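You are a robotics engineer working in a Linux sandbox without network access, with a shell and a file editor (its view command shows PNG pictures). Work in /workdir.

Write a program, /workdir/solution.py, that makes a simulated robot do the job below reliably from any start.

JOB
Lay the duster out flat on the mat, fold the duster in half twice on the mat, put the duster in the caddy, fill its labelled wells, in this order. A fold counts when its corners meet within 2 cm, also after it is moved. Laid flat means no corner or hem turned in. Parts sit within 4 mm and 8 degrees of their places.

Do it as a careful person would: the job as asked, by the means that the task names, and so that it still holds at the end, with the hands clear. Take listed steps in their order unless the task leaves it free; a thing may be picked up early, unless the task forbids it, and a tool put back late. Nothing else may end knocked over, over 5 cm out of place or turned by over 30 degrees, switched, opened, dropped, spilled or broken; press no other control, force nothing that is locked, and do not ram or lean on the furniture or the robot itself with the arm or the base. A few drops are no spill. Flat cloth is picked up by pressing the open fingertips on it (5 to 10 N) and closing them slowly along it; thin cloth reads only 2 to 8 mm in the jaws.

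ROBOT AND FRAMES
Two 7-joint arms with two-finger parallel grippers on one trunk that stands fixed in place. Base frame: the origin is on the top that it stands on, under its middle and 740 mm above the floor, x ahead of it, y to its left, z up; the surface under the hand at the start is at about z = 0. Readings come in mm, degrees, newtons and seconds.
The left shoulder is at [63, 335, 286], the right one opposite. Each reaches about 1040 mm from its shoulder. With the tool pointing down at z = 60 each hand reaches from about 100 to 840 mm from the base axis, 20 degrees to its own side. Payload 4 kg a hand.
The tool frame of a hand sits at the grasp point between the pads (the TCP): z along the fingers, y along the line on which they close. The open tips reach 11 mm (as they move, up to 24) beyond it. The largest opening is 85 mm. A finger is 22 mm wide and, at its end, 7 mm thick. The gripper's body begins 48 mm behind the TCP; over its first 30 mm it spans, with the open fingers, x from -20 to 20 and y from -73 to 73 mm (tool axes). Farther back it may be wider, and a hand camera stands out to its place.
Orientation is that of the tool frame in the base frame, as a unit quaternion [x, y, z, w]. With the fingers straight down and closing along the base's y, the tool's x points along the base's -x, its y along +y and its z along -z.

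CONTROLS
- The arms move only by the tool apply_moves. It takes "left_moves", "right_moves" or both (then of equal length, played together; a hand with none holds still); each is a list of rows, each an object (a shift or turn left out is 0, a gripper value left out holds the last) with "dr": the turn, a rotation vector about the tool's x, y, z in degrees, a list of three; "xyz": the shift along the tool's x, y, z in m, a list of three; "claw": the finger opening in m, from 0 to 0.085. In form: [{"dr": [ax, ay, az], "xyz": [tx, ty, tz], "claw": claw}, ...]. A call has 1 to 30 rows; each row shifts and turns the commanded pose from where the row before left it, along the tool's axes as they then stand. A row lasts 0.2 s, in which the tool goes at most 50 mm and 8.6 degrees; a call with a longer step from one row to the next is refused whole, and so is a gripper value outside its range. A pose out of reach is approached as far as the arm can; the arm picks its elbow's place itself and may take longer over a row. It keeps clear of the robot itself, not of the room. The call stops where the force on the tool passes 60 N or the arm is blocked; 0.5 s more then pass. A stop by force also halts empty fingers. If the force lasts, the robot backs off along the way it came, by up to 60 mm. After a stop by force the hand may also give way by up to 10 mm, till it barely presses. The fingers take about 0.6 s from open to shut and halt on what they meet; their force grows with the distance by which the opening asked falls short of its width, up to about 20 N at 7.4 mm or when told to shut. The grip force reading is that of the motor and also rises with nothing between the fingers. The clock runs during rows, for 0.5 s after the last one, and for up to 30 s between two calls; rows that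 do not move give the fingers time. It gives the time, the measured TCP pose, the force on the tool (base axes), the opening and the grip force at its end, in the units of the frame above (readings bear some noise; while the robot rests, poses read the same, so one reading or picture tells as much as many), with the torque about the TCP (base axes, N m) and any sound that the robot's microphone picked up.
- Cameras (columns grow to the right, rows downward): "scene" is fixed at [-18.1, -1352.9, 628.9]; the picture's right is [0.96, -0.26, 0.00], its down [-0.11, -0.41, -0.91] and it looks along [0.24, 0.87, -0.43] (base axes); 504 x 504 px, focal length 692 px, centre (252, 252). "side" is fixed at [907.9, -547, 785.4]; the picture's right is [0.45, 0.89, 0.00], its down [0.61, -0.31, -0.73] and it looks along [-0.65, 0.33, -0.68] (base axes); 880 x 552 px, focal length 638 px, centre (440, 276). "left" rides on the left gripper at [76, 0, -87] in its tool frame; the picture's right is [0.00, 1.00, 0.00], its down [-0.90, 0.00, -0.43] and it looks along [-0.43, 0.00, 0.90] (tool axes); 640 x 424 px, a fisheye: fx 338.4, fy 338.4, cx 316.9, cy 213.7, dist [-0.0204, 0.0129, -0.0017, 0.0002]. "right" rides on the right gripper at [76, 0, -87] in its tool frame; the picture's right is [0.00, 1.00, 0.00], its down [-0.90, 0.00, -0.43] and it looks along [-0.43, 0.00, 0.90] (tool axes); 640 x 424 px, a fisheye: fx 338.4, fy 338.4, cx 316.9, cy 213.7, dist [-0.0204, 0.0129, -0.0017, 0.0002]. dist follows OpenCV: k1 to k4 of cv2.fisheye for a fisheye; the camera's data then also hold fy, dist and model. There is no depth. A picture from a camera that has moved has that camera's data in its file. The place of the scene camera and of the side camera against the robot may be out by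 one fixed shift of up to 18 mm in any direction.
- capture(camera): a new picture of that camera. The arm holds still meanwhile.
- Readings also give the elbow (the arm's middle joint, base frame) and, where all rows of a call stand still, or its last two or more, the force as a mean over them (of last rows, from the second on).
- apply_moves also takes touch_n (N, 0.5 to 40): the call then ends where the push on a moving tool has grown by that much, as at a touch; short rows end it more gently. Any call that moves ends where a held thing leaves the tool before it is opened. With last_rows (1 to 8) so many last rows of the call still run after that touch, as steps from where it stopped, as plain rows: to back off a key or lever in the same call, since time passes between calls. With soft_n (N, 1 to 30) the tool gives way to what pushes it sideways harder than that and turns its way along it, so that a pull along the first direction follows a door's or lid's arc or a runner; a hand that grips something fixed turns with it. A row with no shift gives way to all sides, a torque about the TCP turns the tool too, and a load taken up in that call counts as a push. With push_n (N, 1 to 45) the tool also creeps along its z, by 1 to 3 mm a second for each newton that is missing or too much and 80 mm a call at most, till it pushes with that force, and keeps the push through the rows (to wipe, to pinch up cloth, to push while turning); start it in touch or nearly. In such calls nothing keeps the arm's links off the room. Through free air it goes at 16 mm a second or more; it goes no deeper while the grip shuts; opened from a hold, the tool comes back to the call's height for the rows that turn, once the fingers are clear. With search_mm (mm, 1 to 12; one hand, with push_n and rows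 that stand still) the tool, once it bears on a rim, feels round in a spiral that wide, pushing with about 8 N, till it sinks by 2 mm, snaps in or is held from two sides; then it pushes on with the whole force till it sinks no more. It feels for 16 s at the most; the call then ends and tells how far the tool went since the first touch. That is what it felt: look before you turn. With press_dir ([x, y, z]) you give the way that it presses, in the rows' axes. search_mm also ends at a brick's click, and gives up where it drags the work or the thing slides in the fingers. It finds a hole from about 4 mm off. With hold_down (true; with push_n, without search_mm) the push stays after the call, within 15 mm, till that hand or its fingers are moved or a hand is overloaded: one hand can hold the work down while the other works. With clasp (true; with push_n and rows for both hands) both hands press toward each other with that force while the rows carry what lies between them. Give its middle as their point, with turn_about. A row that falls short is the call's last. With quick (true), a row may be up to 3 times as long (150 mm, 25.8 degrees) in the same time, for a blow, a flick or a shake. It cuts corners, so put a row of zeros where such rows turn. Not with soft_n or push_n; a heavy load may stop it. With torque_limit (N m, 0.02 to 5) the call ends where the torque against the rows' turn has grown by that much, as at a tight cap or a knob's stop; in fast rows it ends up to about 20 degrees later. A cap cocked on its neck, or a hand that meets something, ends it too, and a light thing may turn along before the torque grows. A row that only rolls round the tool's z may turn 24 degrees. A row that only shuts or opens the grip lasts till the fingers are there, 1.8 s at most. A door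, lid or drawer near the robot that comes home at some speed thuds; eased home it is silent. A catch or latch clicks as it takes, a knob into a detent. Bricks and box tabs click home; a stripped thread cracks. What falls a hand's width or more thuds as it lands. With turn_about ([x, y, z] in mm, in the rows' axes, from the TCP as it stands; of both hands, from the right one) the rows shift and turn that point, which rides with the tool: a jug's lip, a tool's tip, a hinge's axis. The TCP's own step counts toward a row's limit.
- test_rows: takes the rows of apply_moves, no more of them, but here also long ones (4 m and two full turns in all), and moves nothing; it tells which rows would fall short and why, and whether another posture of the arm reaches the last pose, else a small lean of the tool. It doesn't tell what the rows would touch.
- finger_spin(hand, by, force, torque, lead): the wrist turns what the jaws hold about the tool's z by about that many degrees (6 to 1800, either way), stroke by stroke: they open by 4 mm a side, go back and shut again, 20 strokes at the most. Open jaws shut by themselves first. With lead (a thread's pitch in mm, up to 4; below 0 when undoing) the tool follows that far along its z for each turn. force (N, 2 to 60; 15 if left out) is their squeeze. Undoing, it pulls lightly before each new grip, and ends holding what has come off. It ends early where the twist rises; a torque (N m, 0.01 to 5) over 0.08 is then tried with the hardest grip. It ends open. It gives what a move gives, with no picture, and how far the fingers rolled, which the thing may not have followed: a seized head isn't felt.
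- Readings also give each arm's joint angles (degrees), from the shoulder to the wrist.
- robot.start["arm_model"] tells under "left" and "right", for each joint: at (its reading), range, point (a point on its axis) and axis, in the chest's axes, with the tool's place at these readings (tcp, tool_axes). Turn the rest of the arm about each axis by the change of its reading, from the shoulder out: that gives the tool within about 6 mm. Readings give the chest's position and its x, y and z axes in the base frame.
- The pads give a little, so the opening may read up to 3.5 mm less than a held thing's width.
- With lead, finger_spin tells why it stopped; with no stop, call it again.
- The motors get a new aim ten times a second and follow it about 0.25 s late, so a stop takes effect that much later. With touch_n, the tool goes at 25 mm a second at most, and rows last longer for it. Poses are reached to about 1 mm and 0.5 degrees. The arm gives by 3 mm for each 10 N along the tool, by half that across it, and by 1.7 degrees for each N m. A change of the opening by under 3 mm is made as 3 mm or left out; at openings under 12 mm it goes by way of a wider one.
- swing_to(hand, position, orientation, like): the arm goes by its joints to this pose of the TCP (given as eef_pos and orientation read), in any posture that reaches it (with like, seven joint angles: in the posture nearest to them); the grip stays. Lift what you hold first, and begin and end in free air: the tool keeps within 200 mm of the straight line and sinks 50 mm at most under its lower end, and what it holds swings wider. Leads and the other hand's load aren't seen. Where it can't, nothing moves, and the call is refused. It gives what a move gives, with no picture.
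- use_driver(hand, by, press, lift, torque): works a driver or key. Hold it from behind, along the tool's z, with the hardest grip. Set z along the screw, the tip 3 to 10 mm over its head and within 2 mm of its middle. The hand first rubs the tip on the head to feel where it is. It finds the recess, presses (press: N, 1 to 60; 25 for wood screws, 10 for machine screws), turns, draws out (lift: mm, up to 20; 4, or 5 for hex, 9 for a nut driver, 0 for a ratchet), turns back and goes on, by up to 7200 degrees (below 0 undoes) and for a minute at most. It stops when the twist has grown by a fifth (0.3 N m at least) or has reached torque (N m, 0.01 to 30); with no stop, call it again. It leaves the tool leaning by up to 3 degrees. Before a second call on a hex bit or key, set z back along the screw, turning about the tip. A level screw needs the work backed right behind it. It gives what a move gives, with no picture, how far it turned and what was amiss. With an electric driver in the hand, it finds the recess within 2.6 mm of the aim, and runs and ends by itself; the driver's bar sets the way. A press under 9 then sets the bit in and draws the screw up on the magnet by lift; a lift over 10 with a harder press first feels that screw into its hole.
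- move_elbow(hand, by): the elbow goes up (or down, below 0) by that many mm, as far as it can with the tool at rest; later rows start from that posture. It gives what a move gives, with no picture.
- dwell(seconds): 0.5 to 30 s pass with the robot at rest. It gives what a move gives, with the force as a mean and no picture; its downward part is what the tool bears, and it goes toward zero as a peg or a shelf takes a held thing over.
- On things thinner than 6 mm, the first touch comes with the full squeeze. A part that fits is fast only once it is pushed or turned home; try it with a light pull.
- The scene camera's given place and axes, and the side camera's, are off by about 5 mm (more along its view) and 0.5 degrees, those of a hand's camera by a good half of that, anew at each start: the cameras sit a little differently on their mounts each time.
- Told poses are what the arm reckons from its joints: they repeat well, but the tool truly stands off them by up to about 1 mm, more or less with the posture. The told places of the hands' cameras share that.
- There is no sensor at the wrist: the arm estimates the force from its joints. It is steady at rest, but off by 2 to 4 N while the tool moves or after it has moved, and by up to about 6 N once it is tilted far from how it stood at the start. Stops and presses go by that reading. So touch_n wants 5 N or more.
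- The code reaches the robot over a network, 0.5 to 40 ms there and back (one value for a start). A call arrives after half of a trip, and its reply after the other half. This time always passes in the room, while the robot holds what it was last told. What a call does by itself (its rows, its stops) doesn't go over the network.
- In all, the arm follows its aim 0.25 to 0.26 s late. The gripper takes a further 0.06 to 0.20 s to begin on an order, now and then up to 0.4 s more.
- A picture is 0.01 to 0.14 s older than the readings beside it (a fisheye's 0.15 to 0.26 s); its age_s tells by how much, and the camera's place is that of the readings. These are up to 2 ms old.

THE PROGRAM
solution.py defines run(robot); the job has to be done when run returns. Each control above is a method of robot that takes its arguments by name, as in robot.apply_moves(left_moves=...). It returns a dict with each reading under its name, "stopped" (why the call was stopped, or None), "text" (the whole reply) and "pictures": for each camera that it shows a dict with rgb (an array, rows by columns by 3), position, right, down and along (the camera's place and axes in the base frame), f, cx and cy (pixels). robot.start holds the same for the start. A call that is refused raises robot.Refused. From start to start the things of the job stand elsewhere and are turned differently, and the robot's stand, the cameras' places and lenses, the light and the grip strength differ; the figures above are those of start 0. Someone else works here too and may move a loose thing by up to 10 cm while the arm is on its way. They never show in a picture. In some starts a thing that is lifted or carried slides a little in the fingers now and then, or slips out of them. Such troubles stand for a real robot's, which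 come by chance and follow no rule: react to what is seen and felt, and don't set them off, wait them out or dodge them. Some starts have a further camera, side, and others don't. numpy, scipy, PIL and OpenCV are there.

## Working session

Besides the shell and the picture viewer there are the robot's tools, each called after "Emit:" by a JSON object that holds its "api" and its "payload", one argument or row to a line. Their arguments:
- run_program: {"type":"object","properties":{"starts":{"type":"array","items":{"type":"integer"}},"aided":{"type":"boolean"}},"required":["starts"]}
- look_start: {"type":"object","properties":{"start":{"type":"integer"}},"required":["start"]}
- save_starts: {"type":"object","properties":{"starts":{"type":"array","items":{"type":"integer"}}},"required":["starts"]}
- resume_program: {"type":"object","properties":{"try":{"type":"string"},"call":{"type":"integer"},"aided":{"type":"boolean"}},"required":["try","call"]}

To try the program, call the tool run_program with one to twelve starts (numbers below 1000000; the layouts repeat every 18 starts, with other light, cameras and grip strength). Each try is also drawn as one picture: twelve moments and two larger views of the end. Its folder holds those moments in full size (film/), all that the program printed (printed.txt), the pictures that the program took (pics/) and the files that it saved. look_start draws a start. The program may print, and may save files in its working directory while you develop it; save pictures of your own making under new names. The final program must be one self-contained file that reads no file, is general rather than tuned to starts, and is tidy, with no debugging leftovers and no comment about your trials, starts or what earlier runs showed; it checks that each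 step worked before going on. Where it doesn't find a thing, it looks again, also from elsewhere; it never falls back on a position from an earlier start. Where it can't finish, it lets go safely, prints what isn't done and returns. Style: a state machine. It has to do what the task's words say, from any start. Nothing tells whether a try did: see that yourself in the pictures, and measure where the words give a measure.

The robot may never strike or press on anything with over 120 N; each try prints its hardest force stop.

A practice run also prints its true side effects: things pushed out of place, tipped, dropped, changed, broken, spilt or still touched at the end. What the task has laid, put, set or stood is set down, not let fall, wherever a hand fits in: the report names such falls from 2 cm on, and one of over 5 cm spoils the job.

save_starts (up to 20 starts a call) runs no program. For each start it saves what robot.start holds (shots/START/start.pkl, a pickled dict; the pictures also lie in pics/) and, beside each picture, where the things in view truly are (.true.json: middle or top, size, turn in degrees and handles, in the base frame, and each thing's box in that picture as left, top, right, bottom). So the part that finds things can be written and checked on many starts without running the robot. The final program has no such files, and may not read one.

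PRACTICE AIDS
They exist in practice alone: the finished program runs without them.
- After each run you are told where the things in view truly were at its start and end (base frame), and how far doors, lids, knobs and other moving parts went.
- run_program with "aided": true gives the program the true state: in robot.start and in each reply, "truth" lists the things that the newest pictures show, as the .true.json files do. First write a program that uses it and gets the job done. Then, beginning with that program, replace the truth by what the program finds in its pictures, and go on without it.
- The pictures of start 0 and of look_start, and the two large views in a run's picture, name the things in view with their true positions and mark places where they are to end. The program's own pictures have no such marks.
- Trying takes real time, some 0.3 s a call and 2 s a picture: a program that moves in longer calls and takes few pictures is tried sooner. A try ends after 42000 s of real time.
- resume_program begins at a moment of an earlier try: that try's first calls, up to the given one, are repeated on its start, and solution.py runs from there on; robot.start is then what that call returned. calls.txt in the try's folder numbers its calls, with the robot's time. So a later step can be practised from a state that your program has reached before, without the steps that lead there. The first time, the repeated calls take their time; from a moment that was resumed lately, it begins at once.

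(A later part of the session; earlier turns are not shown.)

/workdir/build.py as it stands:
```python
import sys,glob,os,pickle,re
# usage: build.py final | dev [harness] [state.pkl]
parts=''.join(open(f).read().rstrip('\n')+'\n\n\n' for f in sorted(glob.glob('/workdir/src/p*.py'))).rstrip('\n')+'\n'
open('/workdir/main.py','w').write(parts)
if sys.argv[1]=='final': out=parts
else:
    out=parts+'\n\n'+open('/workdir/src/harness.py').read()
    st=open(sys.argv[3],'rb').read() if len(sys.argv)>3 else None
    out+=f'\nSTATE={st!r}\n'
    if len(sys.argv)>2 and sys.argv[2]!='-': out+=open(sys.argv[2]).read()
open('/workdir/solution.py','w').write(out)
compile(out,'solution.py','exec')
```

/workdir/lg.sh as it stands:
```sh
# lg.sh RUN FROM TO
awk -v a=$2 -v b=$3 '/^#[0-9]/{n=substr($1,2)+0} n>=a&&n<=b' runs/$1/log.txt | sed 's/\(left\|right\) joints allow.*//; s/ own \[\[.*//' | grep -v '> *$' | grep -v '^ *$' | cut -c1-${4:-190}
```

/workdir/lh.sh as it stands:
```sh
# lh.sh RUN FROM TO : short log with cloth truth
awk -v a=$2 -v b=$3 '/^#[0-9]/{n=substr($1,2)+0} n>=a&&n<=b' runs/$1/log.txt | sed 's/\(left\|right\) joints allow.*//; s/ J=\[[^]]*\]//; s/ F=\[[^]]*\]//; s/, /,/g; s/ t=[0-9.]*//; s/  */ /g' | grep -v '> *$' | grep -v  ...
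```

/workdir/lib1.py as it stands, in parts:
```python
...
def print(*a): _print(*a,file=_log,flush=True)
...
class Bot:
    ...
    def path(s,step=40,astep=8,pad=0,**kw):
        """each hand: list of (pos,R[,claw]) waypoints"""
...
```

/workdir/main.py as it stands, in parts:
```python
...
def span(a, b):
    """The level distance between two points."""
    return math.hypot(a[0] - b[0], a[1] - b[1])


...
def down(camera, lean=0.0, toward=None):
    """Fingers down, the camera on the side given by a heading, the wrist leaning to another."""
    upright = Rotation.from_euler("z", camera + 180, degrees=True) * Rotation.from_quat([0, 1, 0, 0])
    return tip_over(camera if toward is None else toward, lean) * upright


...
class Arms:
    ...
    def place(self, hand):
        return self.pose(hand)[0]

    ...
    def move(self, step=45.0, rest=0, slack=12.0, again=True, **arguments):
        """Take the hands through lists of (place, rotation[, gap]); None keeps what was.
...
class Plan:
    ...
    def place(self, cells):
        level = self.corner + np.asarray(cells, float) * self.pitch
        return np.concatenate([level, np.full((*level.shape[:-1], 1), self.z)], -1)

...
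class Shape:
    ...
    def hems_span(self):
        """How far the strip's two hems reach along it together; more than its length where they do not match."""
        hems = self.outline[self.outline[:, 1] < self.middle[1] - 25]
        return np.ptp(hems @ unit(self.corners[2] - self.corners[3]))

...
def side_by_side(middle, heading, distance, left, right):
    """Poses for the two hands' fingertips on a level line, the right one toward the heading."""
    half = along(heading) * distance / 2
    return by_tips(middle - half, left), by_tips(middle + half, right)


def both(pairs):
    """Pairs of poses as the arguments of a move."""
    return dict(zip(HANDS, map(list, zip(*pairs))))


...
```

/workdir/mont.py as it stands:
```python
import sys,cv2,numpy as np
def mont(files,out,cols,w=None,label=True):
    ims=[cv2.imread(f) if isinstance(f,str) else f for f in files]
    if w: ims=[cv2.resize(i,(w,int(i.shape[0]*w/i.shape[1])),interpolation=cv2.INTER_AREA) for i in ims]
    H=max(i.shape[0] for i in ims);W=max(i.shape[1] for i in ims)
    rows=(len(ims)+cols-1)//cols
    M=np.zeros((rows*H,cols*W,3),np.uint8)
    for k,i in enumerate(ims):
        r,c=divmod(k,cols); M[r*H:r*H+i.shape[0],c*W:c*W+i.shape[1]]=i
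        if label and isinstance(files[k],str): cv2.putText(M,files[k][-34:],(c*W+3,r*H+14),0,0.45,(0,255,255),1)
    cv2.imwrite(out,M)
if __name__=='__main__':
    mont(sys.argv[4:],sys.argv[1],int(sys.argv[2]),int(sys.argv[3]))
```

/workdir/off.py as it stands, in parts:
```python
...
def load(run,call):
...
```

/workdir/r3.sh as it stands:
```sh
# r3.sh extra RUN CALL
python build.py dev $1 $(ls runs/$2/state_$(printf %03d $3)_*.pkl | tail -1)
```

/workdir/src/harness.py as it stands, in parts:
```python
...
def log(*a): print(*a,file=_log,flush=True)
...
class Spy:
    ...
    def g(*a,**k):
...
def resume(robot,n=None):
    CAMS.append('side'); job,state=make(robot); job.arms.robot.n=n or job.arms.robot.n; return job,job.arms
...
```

Emit:
{"api": "resume_program", "payload": {
  "try": "167_start79",
  "call": 97,
  "aided": true
}}

```text
start 79: the program ran to its end; ended at 214 s after 11 calls; force stops 0; side effects: none; picture: runs/171_start79/film.png
truly, at the start (base frame, mm): duster middle [437.0, -494.0, 17.0], its own corners [[291.0, -505.0, 12.0], [434.0, -647.0, 5.0], [551.0, -537.0, 5.0], [423.0, -349.0, 5.0]], 35% lying open; mat top [110.0, -103.0, 2.0], turned 45.0 degrees; caddy top [435.0, -493.0, 4.0], turned 44.0 degrees; caddy middle [463.0, -466.0, 13.0], turned -46.0 degrees; tool oil dropper middle [218.0, -432.0, 54.0], turned 139.0 degrees; polish tin middle [372.0, -196.0, 24.0], turned -146.0 degrees; grease stick middle [393.0, -261.0, 40.0], turned 37.0 degrees; round brush middle [272.0, -324.0, 53.0], turned -59.0 degrees; deep twenty-four socket middle [584.0, -682.0, 33.0], turned -57.0 degrees; spark plug socket middle [641.0, -624.0, 32.0], turned -66.0 degrees; short thirty-two socket middle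 [524.0, -744.0, 19.0], turned 151.0 degrees; tall socket extension middle [638.0, -740.0, 63.0], turned -75.0 degrees; drive adaptor middle [705.0, -565.0, 20.0], turned -58.0 degrees; deep eighteen socket middle [576.0, -797.0, 33.0], turned 165.0 degrees; deep twenty-seven socket middle [698.0, -679.0, 33.0], turned -60.0 degrees; short twenty-four socket middle [756.0, -619.0, 19.0], turned 175.0 degrees
truly, at the end (base frame, mm): duster middle [192.0, -137.0, 7.0], its own corners [[20.0, -46.0, 3.0], [254.0, -306.0, 3.0], [373.0, -221.0, 1.0], [138.0, 50.0, 4.0]], 43% lying open; mat top [110.0, -103.0, 2.0], turned 45.0 degrees; caddy top [435.0, -493.0, 4.0], turned 44.0 degrees; caddy middle [463.0, -466.0, 13.0], turned -46.0 degrees; tool oil dropper middle [595.0, -145.0, 54.0], turned -70.0 degrees; polish tin middle [715.0, -328.0, 23.0], turned -145.0 degrees; grease stick middle [697.0, -246.0, 40.0], turned 37.0 degrees; round brush middle [646.0, -195.0, 53.0], turned -75.0 degrees
```

```bash
cd /workdir && sh lh.sh 171_start79 90 130 150 | grep -v 'true\|ap r\|^ own'; python mont.py a.png 2 640 $(ls runs/171_start79/pics/*.png | tail -4)
```

```text
#98 ap l [-47.9 38.1 103.9] gap=2.0 
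#99 capture left own [[-91,-76,3],[269,-87,1],[279,163,1],[-78,161,4]] D 440/440 open 0.69 top 94.0
#100 ap l [-48.6 38.1 124.3] gap=2.0 
#101 capture left own [[-94,-54,3],[265,-73,1],[279,139,1],[-78,142,4]] D 421/421 open 0.58 top 113.0
#102 ap l [-48.4 38.4 144.3] gap=2.0 
#103 capture left own [[-95,-21,3],[262,-40,1],[280,116,1],[-78,119,3]] D 400/400 open 0.42 top 134.0
#104 ap l [-68. 38.8 36.7] gap=2.0 
#105 ap l [-68.3 38.6 35.2] gap=36.1 
#106 ap l [-68.3 38.3 126.8] gap=36.1 
#107 ap l [-72.1 268.8 300.3] gap=85.1 
#108 capture right own [[-104,-23,3],[245,-42,3],[269,103,1],[-88,128,4]] D 394/394 open 0.43 top 24.0
 cloth [[-101,-22],[245,-42],[269,102],[-85,128]] sides [346.7 146.1 354.6 151.5] area 0.399 blunt [10.6 17.7 17. 15. ]
```

View /workdir/a.png

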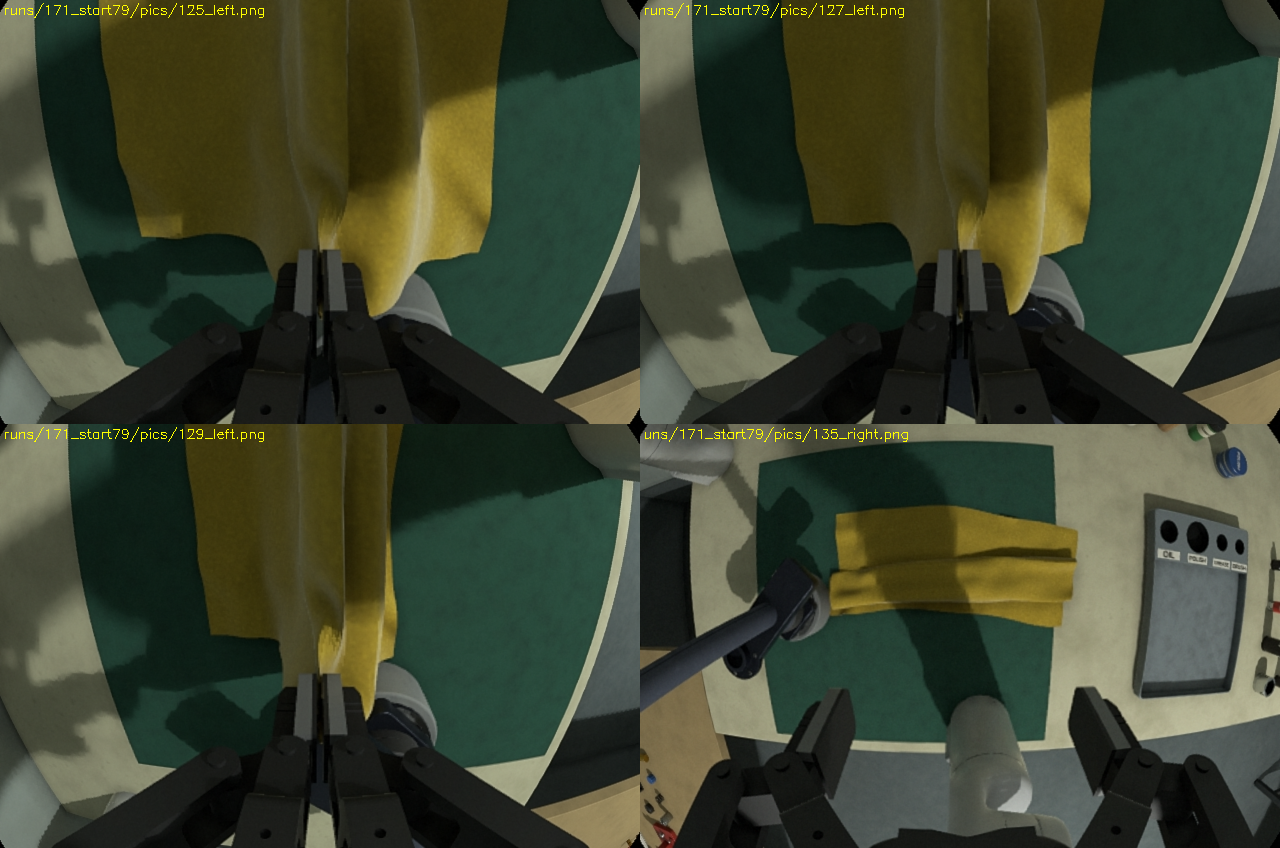

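```bash
cd /workdir && cat > x8.py <<'E'
@guarded
def run(robot):
    job,arms=resume(robot,97)
    d0=span(arms.place('left'),arms.place('right'))
    def line(dd,*places,rot=down(0)): return both(side_by_side(p,0,d0+dd,rot,rot) for p in np.array(places,float))
    P=(106,39.5,195)
    arms.move(step=25,rest=1,**line(0,P))
    for dd in (-12,0,3,0):
        log('dd',dd); arms.move(rest=2,**line(dd,P))
    log('shake'); arms.move(rest=2,step=50,**line(0,(106,39.5,243),P,(106,39.5,243),P))
    for a in (25,0,-25,0):
        log('lean',a); arms.move(rest=2,**line(0,P,rot=down(0,a,90)))
E
sh r3.sh x8.py 167_start79 88
```

```text
(no output)
```

Emit:
{"api": "resume_program", "payload": {
  "try": "167_start79",
  "call": 97,
  "aided": true
}}

```text
start 79: the program ran to its end; ended at 218 s after 10 calls; force stops 0; side effects: duster is still touched; picture: runs/172_start79/film.png
truly, at the start (base frame, mm): duster middle [437.0, -494.0, 17.0], its own corners [[291.0, -505.0, 12.0], [434.0, -647.0, 5.0], [551.0, -537.0, 5.0], [423.0, -349.0, 5.0]], 35% lying open; mat top [110.0, -103.0, 2.0], turned 45.0 degrees; caddy top [435.0, -493.0, 4.0], turned 44.0 degrees; caddy middle [463.0, -466.0, 13.0], turned -46.0 degrees; tool oil dropper middle [218.0, -432.0, 54.0], turned 139.0 degrees; polish tin middle [372.0, -196.0, 24.0], turned -146.0 degrees; grease stick middle [393.0, -261.0, 40.0], turned 37.0 degrees; round brush middle [272.0, -324.0, 53.0], turned -59.0 degrees; deep twenty-four socket middle [584.0, -682.0, 33.0], turned -57.0 degrees; spark plug socket middle [641.0, -624.0, 32.0], turned -66.0 degrees; short thirty-two socket middle [524.0, -744.0, 19.0], turned 151.0 degrees; tall socket extension middle [638.0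, -740.0, 63.0], turned -75.0 degrees; drive adaptor middle [705.0, -565.0, 20.0], turned -58.0 degrees; deep eighteen socket middle [576.0, -797.0, 33.0], turned 165.0 degrees; deep twenty-seven socket middle [698.0, -679.0, 33.0], turned -60.0 degrees; short twenty-four socket middle [756.0, -619.0, 19.0], turned 175.0 degrees
truly, at the end (base frame, mm): duster middle [208.0, -149.0, 119.0], its own corners [[85.0, 2.0, 63.0], [319.0, -268.0, 30.0], [345.0, -268.0, 31.0], [94.0, -14.0, 32.0]], 11% lying open; mat top [110.0, -103.0, 2.0], turned 45.0 degrees; caddy top [435.0, -493.0, 4.0], turned 44.0 degrees; caddy middle [463.0, -466.0, 13.0], turned -46.0 degrees; tool oil dropper middle [595.0, -145.0, 54.0], turned -70.0 degrees; polish tin middle [715.0, -328.0, 23.0], turned -145.0 degrees; grease stick middle [697.0, -246.0, 40.0], turned 37.0 degrees; round brush middle [646.0, -195.0, 53.0], turned -75.0 degrees
```

```bash
cd /workdir && sh lh.sh 172_start79 90 130 150 | grep -v 'true'
```

```text
#98 ap l [-45.1 37.6 219.1] gap=2.0 
#98 ap r [253.6 37.9 218.9] gap=2.5 
 own [[-93,63,66],[264,33,29],[284,43,31],[-74,59,34]] D 377/378 open 0.12 top 208.0
dd -12
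#99 ap l [-39. 38.9 218.7] gap=2.0 
#99 ap r [247.1 39.2 219. ] gap=2.5 
 own [[-91,62,66],[264,27,31],[283,49,32],[-71,53,33]] D 374/376 open 0.14 top 208.0
dd 0
#100 ap l [-44.8 38. 219.7] gap=2.0 
#100 ap r [252.9 38.3 219.6] gap=2.5 
 own [[-93,57,65],[264,28,30],[283,49,31],[-74,52,34]] D 376/377 open 0.11 top 209.0
dd 3
#101 ap l [-46.3 37.7 219.5] gap=2.0 
#101 ap r [255.1 38.4 218.6] gap=2.5 
 own [[-94,49,64],[264,30,29],[281,48,32],[-74,44,32]] D 375/377 open 0.1 top 208.0
dd 0
#102 ap l [-46.6 38.3 219.1] gap=2.0 
#102 ap r [253.6 39.4 219.8] gap=2.5 
 own [[-95,51,63],[264,31,30],[282,47,32],[-74,46,32]] D 377/378 open 0.1 top 209.0
shake
#103 ap l [-44.8 38.2 218.6] gap=2.0 
#103 ap r [253.4 38.2 219.3] gap=2.5 
 own [[-93,57,64],[264,30,30],[283,48,31],[-74,52,32]] D 376/377 open 0.1 top 208.0
lean 25
#104 ap l [-45.7 48.7 216.9] gap=2.0 
#104 ap r [253.3 48.9 216.8] gap=2.5 
 own [[-93,52,66],[264,26,32],[284,45,30],[-74,47,31]] D 376/378 open 0.1 top 207.0
lean 0
#105 ap l [-44.9 38. 219.4] gap=2.0 
#105 ap r [253.4 38.2 219.1] gap=2.5 
 own [[-93,57,64],[265,28,30],[284,45,31],[-74,52,33]] D 376/378 open 0.11 top 208.0
lean -25
#106 ap l [-45.3 27.7 216.8] gap=2.0 
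#106 ap r [253.5 28.4 216.8] gap=2.5 
 own [[-92,37,59],[266,40,29],[283,55,33],[-74,51,34]] D 375/376 open 0.13 top 207.0
lean 0
#107 ap l [-46. 37.9 219.5] gap=2.0 
#107 ap r [253.3 39.2 219.4] gap=2.5 
 own [[-92,57,63],[264,31,30],[283,49,31],[-74,52,32]] D 375/376 open 0.11 top 209.0
```

```bash
cd /workdir && cat > f9.py <<'E'
import sys,re,glob,numpy as np,os
R=[]
for d in sorted(sum((glob.glob(f'runs/{a}_*') for a in sys.argv[1:]),[])):
    on=False
    if not os.path.exists(d+'/log.txt'): continue
    for l in open(d+'/log.txt'):
        if l.startswith('=='):
            if on and 'l' in P and 'r' in P and c0 is not None:
                L=P['l'][0]-(c0[0]+c0[3])/2; Rr=P['r'][0]-(c0[1]+c0[2])/2
                R.append((L[1],'%-7s L %5.1f in %4.1f g%s | R %5.1f in %4.1f g%s n%d'%(d[5:].replace('start',''),L[1],L[0],P['l'][1],Rr[1],-Rr[0],P['r'][1],n),(c[0]-c[3])[:2].tolist(),(c[1]-c[2])[:2].tolist()))
            on=l.startswith('== fold_once'); P={}; n=0; g={'l':0,'r':0}; c0=c if 'c' in dir() else None
        m=re.search(r' ([lr]) \[(.*?)\].*gap=(\S+)',l)
        if m and on:
            if g[m[1]]>20>float(m[3]):
                n+=m[1]=='l'; P.setdefault(m[1],(np.array(list(map(float,m[2].split()))),m[3]))
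            g[m[1]]=float(m[3])
        m=re.search(r'own (\[\[.*\]\]) D',l)
        if m: c=np.array(eval(m[1]))
for r in sorted(R): print(*r[1:])
E
python f9.py 14[0-9] 150 151 161 165 167
```

```text
165_75  L  -4.3 in 29.4 g1.7 | R  -2.6 in 31.5 g2.0 n2 [-25, -295] [-23, -252]
151_55  L  -4.0 in 33.3 g2.4 | R  -5.1 in 28.4 g1.9 n1 [-2, -8] [-22, -10]
167_79  L  -3.9 in 31.5 g2.0 | R  -2.8 in 28.3 g2.5 n1 [-20, 26] [-21, -7]
167_93  L  -3.9 in 31.4 g2.7 | R  -3.6 in 30.1 g2.4 n1 [-12, 4] [-13, -5]
161_69  L  -3.6 in 31.1 g4.0 | R  -2.2 in 27.9 g2.3 n1 [-10, 0] [-9, -7]
165_75  L  -3.6 in 30.3 g0.0 | R  -3.4 in 30.5 g2.0 n2 [-16, -348] [-14, -300]
161_70  L  -3.5 in 29.5 g2.4 | R  -2.7 in 31.6 g1.9 n1 [-6, -8] [-8, -10]
167_90  L  -3.5 in 31.6 g1.5 | R  -1.3 in 28.8 g1.9 n2 [-31, -303] [-27, -273]
161_76  L  -3.4 in 30.9 g2.7 | R  -3.4 in 30.9 g2.3 n1 [-27, 36] [-29, -8]
165_76  L  -3.4 in 29.7 g3.0 | R  -2.5 in 29.8 g1.9 n1 [-10, -5] [-10, -8]
165_84  L  -3.3 in 30.0 g2.1 | R  -1.3 in 30.8 g2.1 n1 [-6, -12] [-7, -14]
141_5   L  -3.2 in 30.7 g1.9 | R  -3.8 in 30.3 g1.9 n1 [-8, -9] [-5, -8]
165_82  L  -3.2 in 30.1 g2.5 | R  -2.5 in 29.8 g2.0 n1 [-8, -4] [-9, -7]
167_88  L  -3.2 in 30.6 g2.4 | R  -2.5 in 29.7 g2.4 n1 [-12, -18] [-10, -5]
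167_90  L  -3.1 in 32.2 g1.9 | R  -0.5 in 29.3 g1.9 n1 [-17, -306] [-13, -270]
167_94  L  -2.9 in 31.1 g2.2 | R  -0.9 in 29.1 g1.9 n1 [-8, -8] [-8, -11]
161_73  L  -2.7 in 29.5 g1.9 | R  -0.9 in 29.9 g1.9 n1 [-7, -7] [-5, -9]
165_79  L  -2.6 in 28.7 g2.0 | R  -1.6 in 30.4 g2.0 n1 [-22, -27] [-8, -8]
165_87  L  -2.6 in 30.2 g2.4 | R  -4.3 in 29.9 g1.9 n1 [-8, -7] [-8, -8]
167_90  L  -2.6 in 32.2 g3.7 | R  -0.5 in 28.8 g1.9 n1 [-20, -6] [-11, -10]
167_75  L  -2.5 in 29.5 g2.3 | R  -0.9 in 29.3 g2.0 n1 [-10, -9] [-6, -9]
167_80  L  -2.5 in 29.0 g2.3 | R  -2.7 in 29.4 g2.3 n1 [-8, -6] [-9, -5]
144_36  L  -2.3 in 30.5 g2.7 | R  -3.5 in 31.0 g2.1 n1 [-27, 26] [-27, -10]
151_54  L  -2.3 in 29.1 g2.8 | R  -0.2 in 31.2 g2.3 n1 [-6, -6] [-4, -7]
141_17  L  -2.2 in 33.0 g4.5 | R  -0.4 in 29.8 g1.9 n1 [-10, -2] [-10, -9]
167_91  L  -2.2 in 30.8 g2.3 | R  -1.0 in 28.5 g2.1 n1 [-8, -9] [-7, -10]
165_78  L  -2.1 in 30.8 g4.4 | R  -1.7 in 29.5 g2.3 n1 [-10, -9] [-7, -12]
165_85  L  -2.1 in 30.9 g2.3 | R  -0.9 in 30.0 g2.1 n1 [-8, -7] [-7, -9]
141_11  L  -2.0 in 31.9 g2.9 | R   0.0 in 30.0 g2.6 n1 [-7, -6] [-8, -9]
144_29  L  -2.0 in 27.6 g4.0 | R   0.1 in 33.6 g2.0 n1 [-8, -9] [-7, -7]
165_81  L  -2.0 in 31.4 g2.0 | R  -1.5 in 28.0 g2.0 n1 [-7, -10] [-8, -10]
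143_14  L  -1.9 in 29.1 g2.4 | R  -0.3 in 31.9 g2.0 n1 [-8, -5] [-8, -13]
151_47  L  -1.9 in 28.1 g2.3 | R   0.4 in 31.2 g2.1 n1 [-8, -5] [-7, -8]
161_67  L  -1.9 in 32.1 g2.0 | R  -1.4 in 29.6 g2.0 n1 [-8, -8] [-6, -11]
161_71  L  -1.9 in 29.5 g2.5 | R  -1.4 in 31.9 g2.0 n1 [-2, -6] [-6, -6]
165_75  L  -1.9 in 25.8 g2.0 | R  -0.6 in 34.6 g2.0 n1 [-12, 0] [-13, -9]
165_86  L  -1.9 in 31.3 g2.5 | R  -1.3 in 29.6 g2.0 n1 [-7, -9] [-9, -9]
144_42  L  -1.8 in 30.8 g2.4 | R  -0.7 in 30.5 g2.0 n1 [-8, -7] [-8, -8]
144_43  L  -1.8 in 32.5 g2.0 | R  -3.3 in 29.4 g2.0 n1 [-9, -7] [-9, -10]
151_50  L  -1.8 in 29.7 g2.4 | R   0.3 in 28.9 g2.0 n1 [-8, -8] [-8, -10]
161_66  L  -1.8 in 30.8 g2.5 | R  -0.6 in 30.3 g1.9 n1 [-5, -8] [-6, -10]
141_16  L  -1.7 in 29.0 g2.3 | R  -1.5 in 30.6 g2.1 n1 [-11, -7] [-7, -7]
144_9   L  -1.7 in 31.5 g2.0 | R  -0.1 in 29.7 g2.0 n1 [-9, -11] [-5, -9]
151_48  L  -1.7 in 31.0 g2.3 | R  -1.6 in 29.7 g2.1 n1 [-8, -7] [-8, -8]
141_1   L  -1.5 in 31.3 g2.3 | R  -2.0 in 29.3 g2.3 n1 [-4, -19] [-5, -9]
143_19  L  -1.4 in 31.2 g2.4 | R  -1.4 in 31.3 g1.9 n1 [-8, -7] [-6, -9]
144_44  L  -1.4 in 31.3 g2.3 | R  -0.6 in 31.5 g2.1 n1 [-7, -7] [-8, -9]
167_92  L  -1.4 in 31.1 g2.4 | R  -3.5 in 28.2 g2.1 n1 [-8, -8] [-7, -8]
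144_34  L  -1.3 in 32.1 g2.3 | R  -1.8 in 31.3 g1.5 n2 [-12, -3] [-10, -6]
161_68  L  -1.3 in 28.6 g2.4 | R  -1.0 in 32.8 g1.9 n1 [-7, -10] [-6, -9]
143_34  L  -1.2 in 27.9 g2.7 | R   3.3 in 28.7 g2.3 n1 [-9, -8] [-7, -10]
167_72  L  -1.2 in 32.9 g2.0 | R  -0.6 in 27.9 g2.5 n1 [-7, -10] [-7, -7]
151_56  L  -1.1 in 31.2 g2.3 | R  -0.1 in 29.2 g2.3 n1 [-5, -12] [-6, -8]
140_14  L  -0.9 in 28.3 g2.4 | R   0.3 in 33.2 g2.0 n1 [-6, -8] [-7, -11]
151_53  L  -0.9 in 27.0 g1.9 | R  -1.9 in 33.9 g1.9 n1 [-7, -9] [-6, -8]
151_45  L  -0.8 in 30.6 g2.4 | R  -2.7 in 31.3 g1.5 n2 [-10, -7] [-10, -6]
161_72  L  -0.8 in 30.3 g2.5 | R  -0.3 in 29.2 g2.0 n1 [-10, -18] [-8, -11]
151_49  L  -0.7 in 32.0 g2.1 | R  -0.2 in 27.5 g2.4 n1 [-10, -9] [-7, -7]
161_75  L  -0.7 in 28.6 g2.3 | R  -2.0 in 30.9 g2.0 n1 [-8, -9] [-9, -8]
141_7   L  -0.6 in 30.0 g2.4 | R   0.6 in 31.4 g2.0 n1 [-7, -9] [-6, -8]
143_23  L  -0.3 in 31.9 g3.0 | R  -0.8 in 31.5 g2.2 n1 [-5, -15] [-5, -9]
144_0   L  -0.3 in 30.2 g2.5 | R  -1.1 in 29.3 g2.5 n1 [-7, -5] [-9, -8]
140_3   L  -0.2 in 30.1 g3.2 | R  -0.5 in 29.0 g1.9 n1 [-6, -6] [-5, -7]
143_35  L  -0.2 in 30.2 g2.4 | R   0.5 in 31.0 g2.4 n1 [-9, -8] [-7, -7]
140_13  L  -0.1 in 30.4 g2.8 | R  -0.8 in 30.3 g2.0 n1 [-8, -6] [-6, -7]
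141_2   L  -0.1 in 29.8 g2.4 | R  -2.8 in 28.1 g2.4 n1 [-6, -8] [-7, -7]
165_83  L  -0.1 in 29.7 g2.4 | R  -1.7 in 30.2 g2.0 n1 [-4, -8] [-8, -8]
143_29  L   0.0 in 29.7 g2.3 | R   0.4 in 30.1 g2.3 n1 [-7, -7] [-7, -6]
143_28  L   0.1 in 31.6 g2.8 | R   0.3 in 28.2 g2.0 n1 [-9, -8] [-9, -7]
151_46  L   0.1 in 31.2 g2.6 | R   0.9 in 29.3 g1.9 n1 [-8, -9] [-7, -9]
161_74  L   0.1 in 29.9 g2.3 | R  -0.2 in 29.1 g2.3 n1 [-7, -10] [-6, -8]
161_77  L   0.1 in 28.3 g2.6 | R  -1.1 in 32.3 g1.9 n1 [-6, -7] [-8, -7]
143_33  L   0.3 in 31.1 g2.3 | R  -0.7 in 31.3 g2.1 n1 [-7, -10] [-7, -10]
141_15  L   0.4 in 31.1 g2.1 | R   0.7 in 28.8 g2.4 n1 [-9, -9] [-8, -8]
151_52  L   0.5 in 30.5 g2.4 | R  -1.0 in 30.6 g1.9 n1 [-7, -10] [-8, -9]
141_9   L   0.6 in 30.0 g2.0 | R   1.9 in 30.6 g2.0 n1 [-9, -7] [-8, -13]
141_10  L   0.7 in 32.2 g2.3 | R   1.8 in 29.9 g2.1 n1 [-7, -8] [-7, -8]
151_51  L   0.7 in 26.7 g2.3 | R   0.2 in 32.5 g2.1 n1 [-8, -6] [-10, -8]
167_89  L   0.8 in 27.6 g2.3 | R  -1.8 in 29.6 g2.3 n1 [-9, -7] [-9, -3]
165_80  L   0.9 in 31.2 g2.3 | R  -1.7 in 29.3 g1.9 n1 [-28, -8] [-7, -9]
143_22  L   1.1 in 29.1 g2.0 | R   1.5 in 31.4 g2.0 n1 [-5, -8] [-5, -7]
143_21  L   1.2 in 29.2 g2.4 | R   0.7 in 32.2 g2.0 n1 [-10, -9] [-8, -11]
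140_12  L   1.4 in 31.8 g2.4 | R   0.6 in 29.2 g2.4 n1 [-8, -6] [-7, -9]
140_8   L   1.4 in 29.2 g2.6 | R  -0.2 in 31.0 g2.6 n1 [-8, -10] [-7, -8]
143_0   L   1.5 in 30.1 g2.5 | R   1.3 in 29.1 g2.5 n1 [-8, -7] [-6, -7]
143_9   L   1.5 in 31.8 g2.4 | R   3.8 in 30.5 g1.6 n1 [-15, -12] [-10, -15]
141_6   L   2.4 in 30.0 g2.3 | R   1.2 in 30.8 g1.9 n1 [-23, -19] [-6, -9]
141_0   L   2.9 in 31.1 g3.5 | R   1.3 in 28.7 g2.5 n1 [-12, -8] [-9, -12]
140_4   L   3.1 in 30.7 g2.5 | R   0.9 in 30.3 g2.0 n1 [-7, -9] [-7, -11]
```

```bash
cd /workdir && sh lg.sh 167_start79 141 156 | grep -v 'true' | cut -c1-150; echo; sh lg.sh 167_start79 70 75 | cut -c1-150 | grep ' l '; echo; sh lg.sh 167_start78 155 168 | grep -v 'true' | cut -c1-190
```

```text
#141 capture right
#142 t=291.6 sw r [ 88.   78.6 257.7] F=[1.4 0.8 0.7] gap=85.1 J=[ 51 -10  -3 127   2  50 -10] 
   cloth [[2, 58], [178, 47], [164, 245], [0, 234]] sides [175.8 198.9 164.  176.6] area 0.265 blunt [42.4 12.7 18.4 29.7]
== lay_anew after call 142 rt=633 cpu=16
#143 t=295.4 ap l [ 17.9 205.7  30.2] F=[0.3 0.1 4.5] gap=36.1 J=[ 47  36 -11 121  17  24 -26] 
#143 t=295.4 ap r [153.6  70.3  29.9] F=[-0.   0.3  1.9] gap=36.7 J=[ 40  30   1 139  -1  11 -82] 
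#144 t=296.4 ap l [ 17.8 205.6  30.3] F=[ 0.2 -0.2  4.8] gap=36.1 J=[ 47  36 -11 122  17  24 -27] 
#144 t=296.4 ap r [153.6  70.4  30.2] F=[0.3 0.4 1.3] gap=36.4 J=[ 40  30   1 139  -1  11 -82] 
#145 t=297.1 ap l [ 18.5 205.8  30.1] F=[-1.1 -0.8  4.9] gap=36.1 J=[ 47  36 -11 121  17  24 -26] 
#145 t=297.1 ap r [152.4  70.6  30.3] F=[1.5 0.2 1.1] gap=36.4 J=[ 40  30   1 140  -2  10 -82] 
#146 t=304.8 ap l [ 19.3 204.4  30.9] F=[-1.1  0.5  8.7] gap=7.3 J=[ 46  36 -12 121  17  24 -26] 
#146 t=304.8 ap r [152.2  71.9  29.5] F=[-0.4  1.4  8.4] gap=2.5 J=[ 39  30   1 140  -2   9 -82] 
#147 t=306.1 ap l [ 18.6 205.   32. ] F=[-0.4  0.4  2.5] gap=3.6 J=[ 47  36 -11 121  17  24 -26] 
#147 t=306.1 ap r [152.6  71.7  30.3] F=[0.3 2.  2.8] gap=2.5 J=[ 39  30   1 140  -2  10 -82] 
#148 t=307.6 ap l [ 18.5 205.3  91.3] F=[ 0.  -0.7  0.5] gap=3.1 J=[ 44  28 -16 119  13  35 -23] 
#148 t=307.6 ap r [152.3  71.   89.4] F=[1.6 2.5 0.7] gap=2.0 J=[ 41  19   2 137  -2  24 -82] 
#149 t=311.4 ap l [315.4 169.1 422.6] F=[-2.  -7.6 -2.3] gap=3.6 J=[ 45  31 -20  51  15  72  -6] 
#149 t=311.4 ap r [327.3 -20.2 421.4] F=[0.4 8.3 0.7] gap=2.5 J=[ 25  -5  23  90   5  98 -22] 
#150 t=312.8 ap l [314.7 168.8 423.4] F=[-3.  -7.5  0.3] gap=3.6 J=[ 45  31 -20  51  14  72  -4] stopped in row 1 (right hand): the force on the tool 
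#150 t=312.8 ap r [327.8 -28.1 421.9] F=[2.1 7.6 0.8] gap=2.0 J=[ 25  -6  23  91   5  98 -21] stopped in row 1 (right hand): the force on the tool cha
#151 t=318.6 ap l [291.3 161.6 351.7] F=[ 0.  -2.3 -0.7] gap=3.6 J=[ 25  49 -82  63  65  83 -34] stopped in row 7 (left hand): the arm was blocked (up
#151 t=318.6 ap r [299.8 -22.3 351.4] F=[0.8 3.1 1. ] gap=2.0 J=[-12  -4 -18 103   5  87 -24] stopped in row 7 (left hand): the arm was blocked (upper
#152 t=319.6 ap l [315.6 169.5 389.1] F=[-2.3 -4.6 -1.5] gap=3.6 J=[ 27  48 -82  54  65  85 -27] 
#152 t=319.6 ap r [328.  -21.7 387.8] F=[0.5 4.7 0.1] gap=2.0 J=[-15  -4 -13  95   3  92 -18] 
!! TROUBLE a move was stopped: stopped in row 7 (left hand): the arm was blocked (upper arm on something outside); the commanded pose is now the measu
== recover after call 152 rt=750 cpu=17
#153 t=320.5 ap l [301.5 168.4 376.1] F=[-1.5 -3.5 -1.4] gap=3.6 J=[ 25  49 -83  60  65  84 -30] stopped in row 3 (left hand): the arm was blocked (up
#153 t=320.5 ap r [315.  -18.7 374.2] F=[1.7 3.  0.1] gap=2.0 J=[-14  -5 -14  99   2  89 -21] stopped in row 3 (left hand): the arm was blocked (upper
#154 t=321.3 ap l [315.7 169.1 389.2] F=[-1.3 -4.9 -1.8] gap=3.6 J=[ 27  49 -82  54  65  85 -27] 
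#154 t=321.3 ap r [328.7 -20.9 388. ] F=[ 0.3  5.9 -0.7] gap=2.0 J=[-15  -4 -13  95   3  92 -18] 
!! TROUBLE a move was stopped: stopped in row 3 (left hand): the arm was blocked (upper arm on something outside); the commanded pose is now the measu
== recover after call 154 rt=756 cpu=17
#155 t=322.4 ap l [298.7 170.6 371.6] F=[ 0.6 -2.3 -0.5] gap=3.1 J=[ 25  48 -82  60  64  84 -30] stopped in row 3 (left hand): the arm was blocked (up
#155 t=322.4 ap r [311.1 -16.6 371.4] F=[ 1.1  4.  -1.1] gap=2.0 J=[-14  -5 -14  99   2  89 -22] stopped in row 3 (left hand): the arm was blocked (up
#156 t=323.3 ap l [315.5 168.3 389.4] F=[-2.5 -2.5 -1.9] gap=3.1 J=[ 27  49 -82  54  64  85 -27] 
#156 t=323.3 ap r [329.7 -20.6 387. ] F=[1.6 4.5 0.8] gap=2.0 J=[-15  -4 -13  95   3  91 -18] 
!! TROUBLE a move was stopped: stopped in row 3 (left hand): the arm was blocked (upper arm on something outside); the commanded pose is now the measu
== recover after call 156 rt=764 cpu=17

#70 t=132.3 ap l [409.   20.6  31.4] F=[0.6 0.4 7.5] gap=2.5 J=[ 69  71  13  37  -8  54 -17] 
#71 t=133.8 ap l [407.4  21.3  98.9] F=[-0.5  0.9 -0.4] gap=2.5 J=[ 69  67  13  33  -7  63 -17] 
#72 t=138.4 ap l [317.5 213.7 422.8] F=[ 0.2  0.4 -0.6] gap=2.5 J=[55 29 11 53 -7 70  8] 
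#73 t=142.5 ap l [ 88.9 206.7 171.4] F=[-0.4  0.1 -0.3] gap=2.5 J=[ 61  20   9 111  -2  39   8] 
#74 t=145.2 ap l [-63.6 191.7  35.6] F=[0.2 0.1 1.4] gap=2.5 J=[ 50  30  -6 137 -12  12  21] 
#75 t=146.5 ap l [-63.7 191.7  35.3] F=[0.2 0.1 1.4] gap=35.3 J=[ 51  30  -6 137 -12  12  21] 

#155 capture right
   cloth [[-95, -135], [261, -131], [262, 191], [-92, 222]] sides [356.  322.  355.2 356.8] area 0.904 blunt [15.6 15.6 15.6 12.7]
== lay_anew after call 155 rt=616 cpu=12
#156 t=343.5 ap l [-69.7 196.9  30.3] F=[ 0.2  0.9 -1.7] gap=0.0 J=[ 51  32 -11 137  26  13 -41] 
#157 t=349.8 ap l [-42.3 323.7  25.7] F=[-1.3 -2.   5.8] gap=0.0 J=[ 23  34 -16 133  32  16 -22] 
#158 t=350.9 ap l [-42.1 324.6 152.9] F=[-0.2  0.9 -1.7] gap=0.0 J=[  6  16 -35 125  14  43  -4] 
#159 t=352.6 ap l [-71.4 269.7 300.7] F=[-1.1  0.9 -0.8] gap=85.3 J=[  3  -4 -39 110  -2  73   4] 
#159 t=352.6 ap r [106.8  45.4 397.9] F=[-0.4  1.3 -2.6] gap=85.3 J=[ 25 -20 -14 106  -7  81   7] 
#160 capture right
#161 t=355.2 sw l [-71.6 269.7 300.5] F=[ 0.7  1.  -0.8] gap=85.3 J=[ 35  -4  -9 111   0  73   1] 
   cloth [[-110, -1], [196, -78], [278, 229], [-63, 333]] sides [315.5 317.8 356.9 337. ] area 0.864 blunt [13.9 14.8 17.  11.7]
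== lay_anew after call 161 rt=663 cpu=12
#162 t=358.3 ap l [-44.8 305.1  29.7] F=[-1.3  1.3 -1.3] gap=35.9 J=[ 36  32  -3 134   7  15   0] 
#162 t=358.3 ap r [-79.2  31.5  31.7] F=[-1.4  1.4  0.1] gap=35.7 J=[ 37  44 -32 130 -15  20 -49] 
#163 t=359.2 ap l [-44.6 305.   29.9] F=[-0.7  1.  -0.7] gap=35.9 J=[ 36  32  -3 134   7  14   0] 
#163 t=359.2 ap r [-79.1  31.4  31.9] F=[-1.3  0.4 -0.5] gap=35.7 J=[ 37  44 -32 130 -15  20 -49] 
#164 t=359.9 ap l [-44.6 305.   30. ] F=[-0.6  0.1 -1.2] gap=35.9 J=[ 36  32  -3 134   7  14   0] 
#164 t=359.9 ap r [-80.6  29.7  32. ] F=[ 0.1  1.  -0.7] gap=35.9 J=[ 37  44 -32 130 -15  20 -49] 
#165 t=368.1 ap l [-44.9 304.6  25.7] F=[-0.6 -1.1  5.5] gap=4.4 J=[ 36  33  -3 134   7  14  -1] 
#165 t=368.1 ap r [-82.   30.4  29.5] F=[1.8 5.7 3.8] gap=4.4 J=[ 37  45 -32 130 -15  19 -49] 
#166 t=369.4 ap l [-45.9 303.8  26. ] F=[-0.1 -2.5 -0.3] gap=4.0 J=[ 36  32  -3 134   7  14  -1] 
#166 t=369.4 ap r [-81.9  30.3  31.3] F=[-0.2  5.  -3.2] gap=4.0 J=[ 37  44 -32 130 -15  19 -49] 
#167 t=370.1 ap l [-46.3 303.8  45.4] F=[-0.6 -1.  -1.8] gap=3.6 J=[ 35  29  -4 134   6  18   0] 
#167 t=370.1 ap r [-82.   30.1  42.8] F=[ 0.2  4.3 -1. ] gap=4.0 J=[ 37  42 -33 130 -15  21 -49] 
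     > right hand out of reach, approached as far as the arm can: row 1 (row 1: the arm would meet the robot's body; short by 9.0 mm and 0.0 degrees) 
#168 t=370.9 ap l [-46.1 303.5  65.9] F=[-0.8 -3.  -1. ] gap=3.6 J=[ 34  25  -5 132   6  22   0] 
#168 t=370.9 ap r [-82.1  30.2  42.7] F=[ 0.2  4.9 -0.6] gap=4.0 J=[ 37  42 -33 130 -15  21 -49] 
     > right hand out of reach, approached as far as the arm can: row 1 (row 1: the arm would meet the robot's body; short by 24.0 mm and 0.0 degrees) 
!! TROUBLE a move fell short of its pose
== recover after call 168 rt=712 cpu=13
```

```bash
cd /workdir && cat off.py; cat > f10.py <<'E'
from off import *
import sys,glob,re,os
R=[]
for d in sorted(sum((glob.glob(f'runs/{a}_*') for a in sys.argv[1:]),[])):
    if not os.path.exists(d+'/log.txt'): continue
    for l in open(d+'/log.txt'):
        m=re.search(r'own (\[\[.*\]\]) D',l)
        if m: c=np.array(eval(m[1]))
        if l.startswith('== align'):
            try: s=load(d[5:],int(l.split()[4])).shape
            except Exception as e: break
            R.append((max(np.linalg.norm((c[0]-c[3])[:2]),np.linalg.norm((c[1]-c[2])[:2])),d[5:].replace('start',''),(c[0]-c[3])[:2].tolist(),(c[1]-c[2])[:2].tolist(),'area %.3f span %.0f'%(s.area/360**2,s.hems_span()),np.round(s.bluntness).astype(int).tolist(),np.round(s.sides).astype(int).tolist(),s.area/360**2,s.hems_span())); break
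R.sort()
N=[r for r in R if r[0]<14]; print(len(N),'normal area',np.percentile([r[-2]*1000 for r in N],[0,10,50,90,100]),'span',np.percentile([r[-1] for r in N],[0,10,50,90,100]),'blunt',np.max([r[5] for r in N],0))
for r in R[len(N):]: print(*r[1:-2])
E
python f10.py 14[0-9] 150 151 161 165 167
```

```text
import pickle,numpy as np,types
import main as M
from main import *
def load(run,call):
    import glob
    st,n,(d,fr,model)=pickle.load(open(sorted(glob.glob(f'runs/{run}/state_{call:03d}_*.pkl'))[-1],'rb'))
    r=types.SimpleNamespace(start=dict(model)); job=Job(r)
    for k,v in d.items():
        if isinstance(v,tuple) and v and isinstance(v[0],str) and v[0]=='obj': o=object.__new__(getattr(M,v[1])); o.__dict__=v[2]; v=o
        setattr(job,k,v)
    job.arms.frame.__dict__=fr
    return job
import json
from PIL import Image
def pic(f):
    d=json.load(open(f[:-4]+'.json')); d={k:np.array(v) if isinstance(v,list) else v for k,v in d.items()}; d['rgb']=np.array(Image.open(f).convert('RGB')); return d
52 normal area [486.26157407 489.3757716  492.71412037 495.64313272 502.34953704] span [362.52939862 365.104878   367.14343626 370.09263994 373.87519335] blunt [18 30 16 17]
144_9 [-9, -11] [-5, -9] area 0.493 span 368 [14, 24, 13, 13] [358, 181, 365, 177]
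143_14 [-8, -5] [-8, -13] area 0.493 span 367 [14, 25, 14, 14] [357, 182, 368, 178]
165_84 [-6, -12] [-7, -14] area 0.487 span 367 [16, 21, 13, 17] [358, 183, 366, 167]
143_23 [-5, -15] [-5, -9] area 0.489 span 363 [16, 23, 14, 13] [357, 181, 367, 175]
165_75 [-12, 0] [-13, -9] area 0.496 span 372 [14, 27, 14, 31] [369, 168, 369, 162]
161_72 [-10, -18] [-8, -11] area 0.494 span 368 [16, 25, 13, 13] [359, 181, 368, 177]
167_90 [-20, -6] [-11, -10] area 0.487 span 370 [16, 27, 13, 18] [357, 181, 369, 167]
167_88 [-12, -18] [-10, -5] area 0.492 span 373 [14, 25, 13, 14] [368, 177, 363, 179]
151_55 [-2, -8] [-22, -10] area 0.486 span 364 [13, 33, 11, 14] [362, 167, 366, 177]
165_80 [-28, -8] [-7, -9] area 0.486 span 362 [13, 25, 13, 13] [356, 180, 366, 176]
167_79 [-20, 26] [-21, -7] area 0.514 span 378 [42, 28, 12, 29] [357, 173, 358, 176]
165_79 [-22, -27] [-8, -8] area 0.487 span 367 [13, 25, 13, 14] [356, 179, 364, 176]
144_36 [-27, 26] [-27, -10] area 0.515 span 381 [48, 17, 14, 20] [364, 170, 363, 169]
161_76 [-27, 36] [-29, -8] area 0.519 span 384 [16, 16, 13, 31] [358, 172, 360, 176]
```

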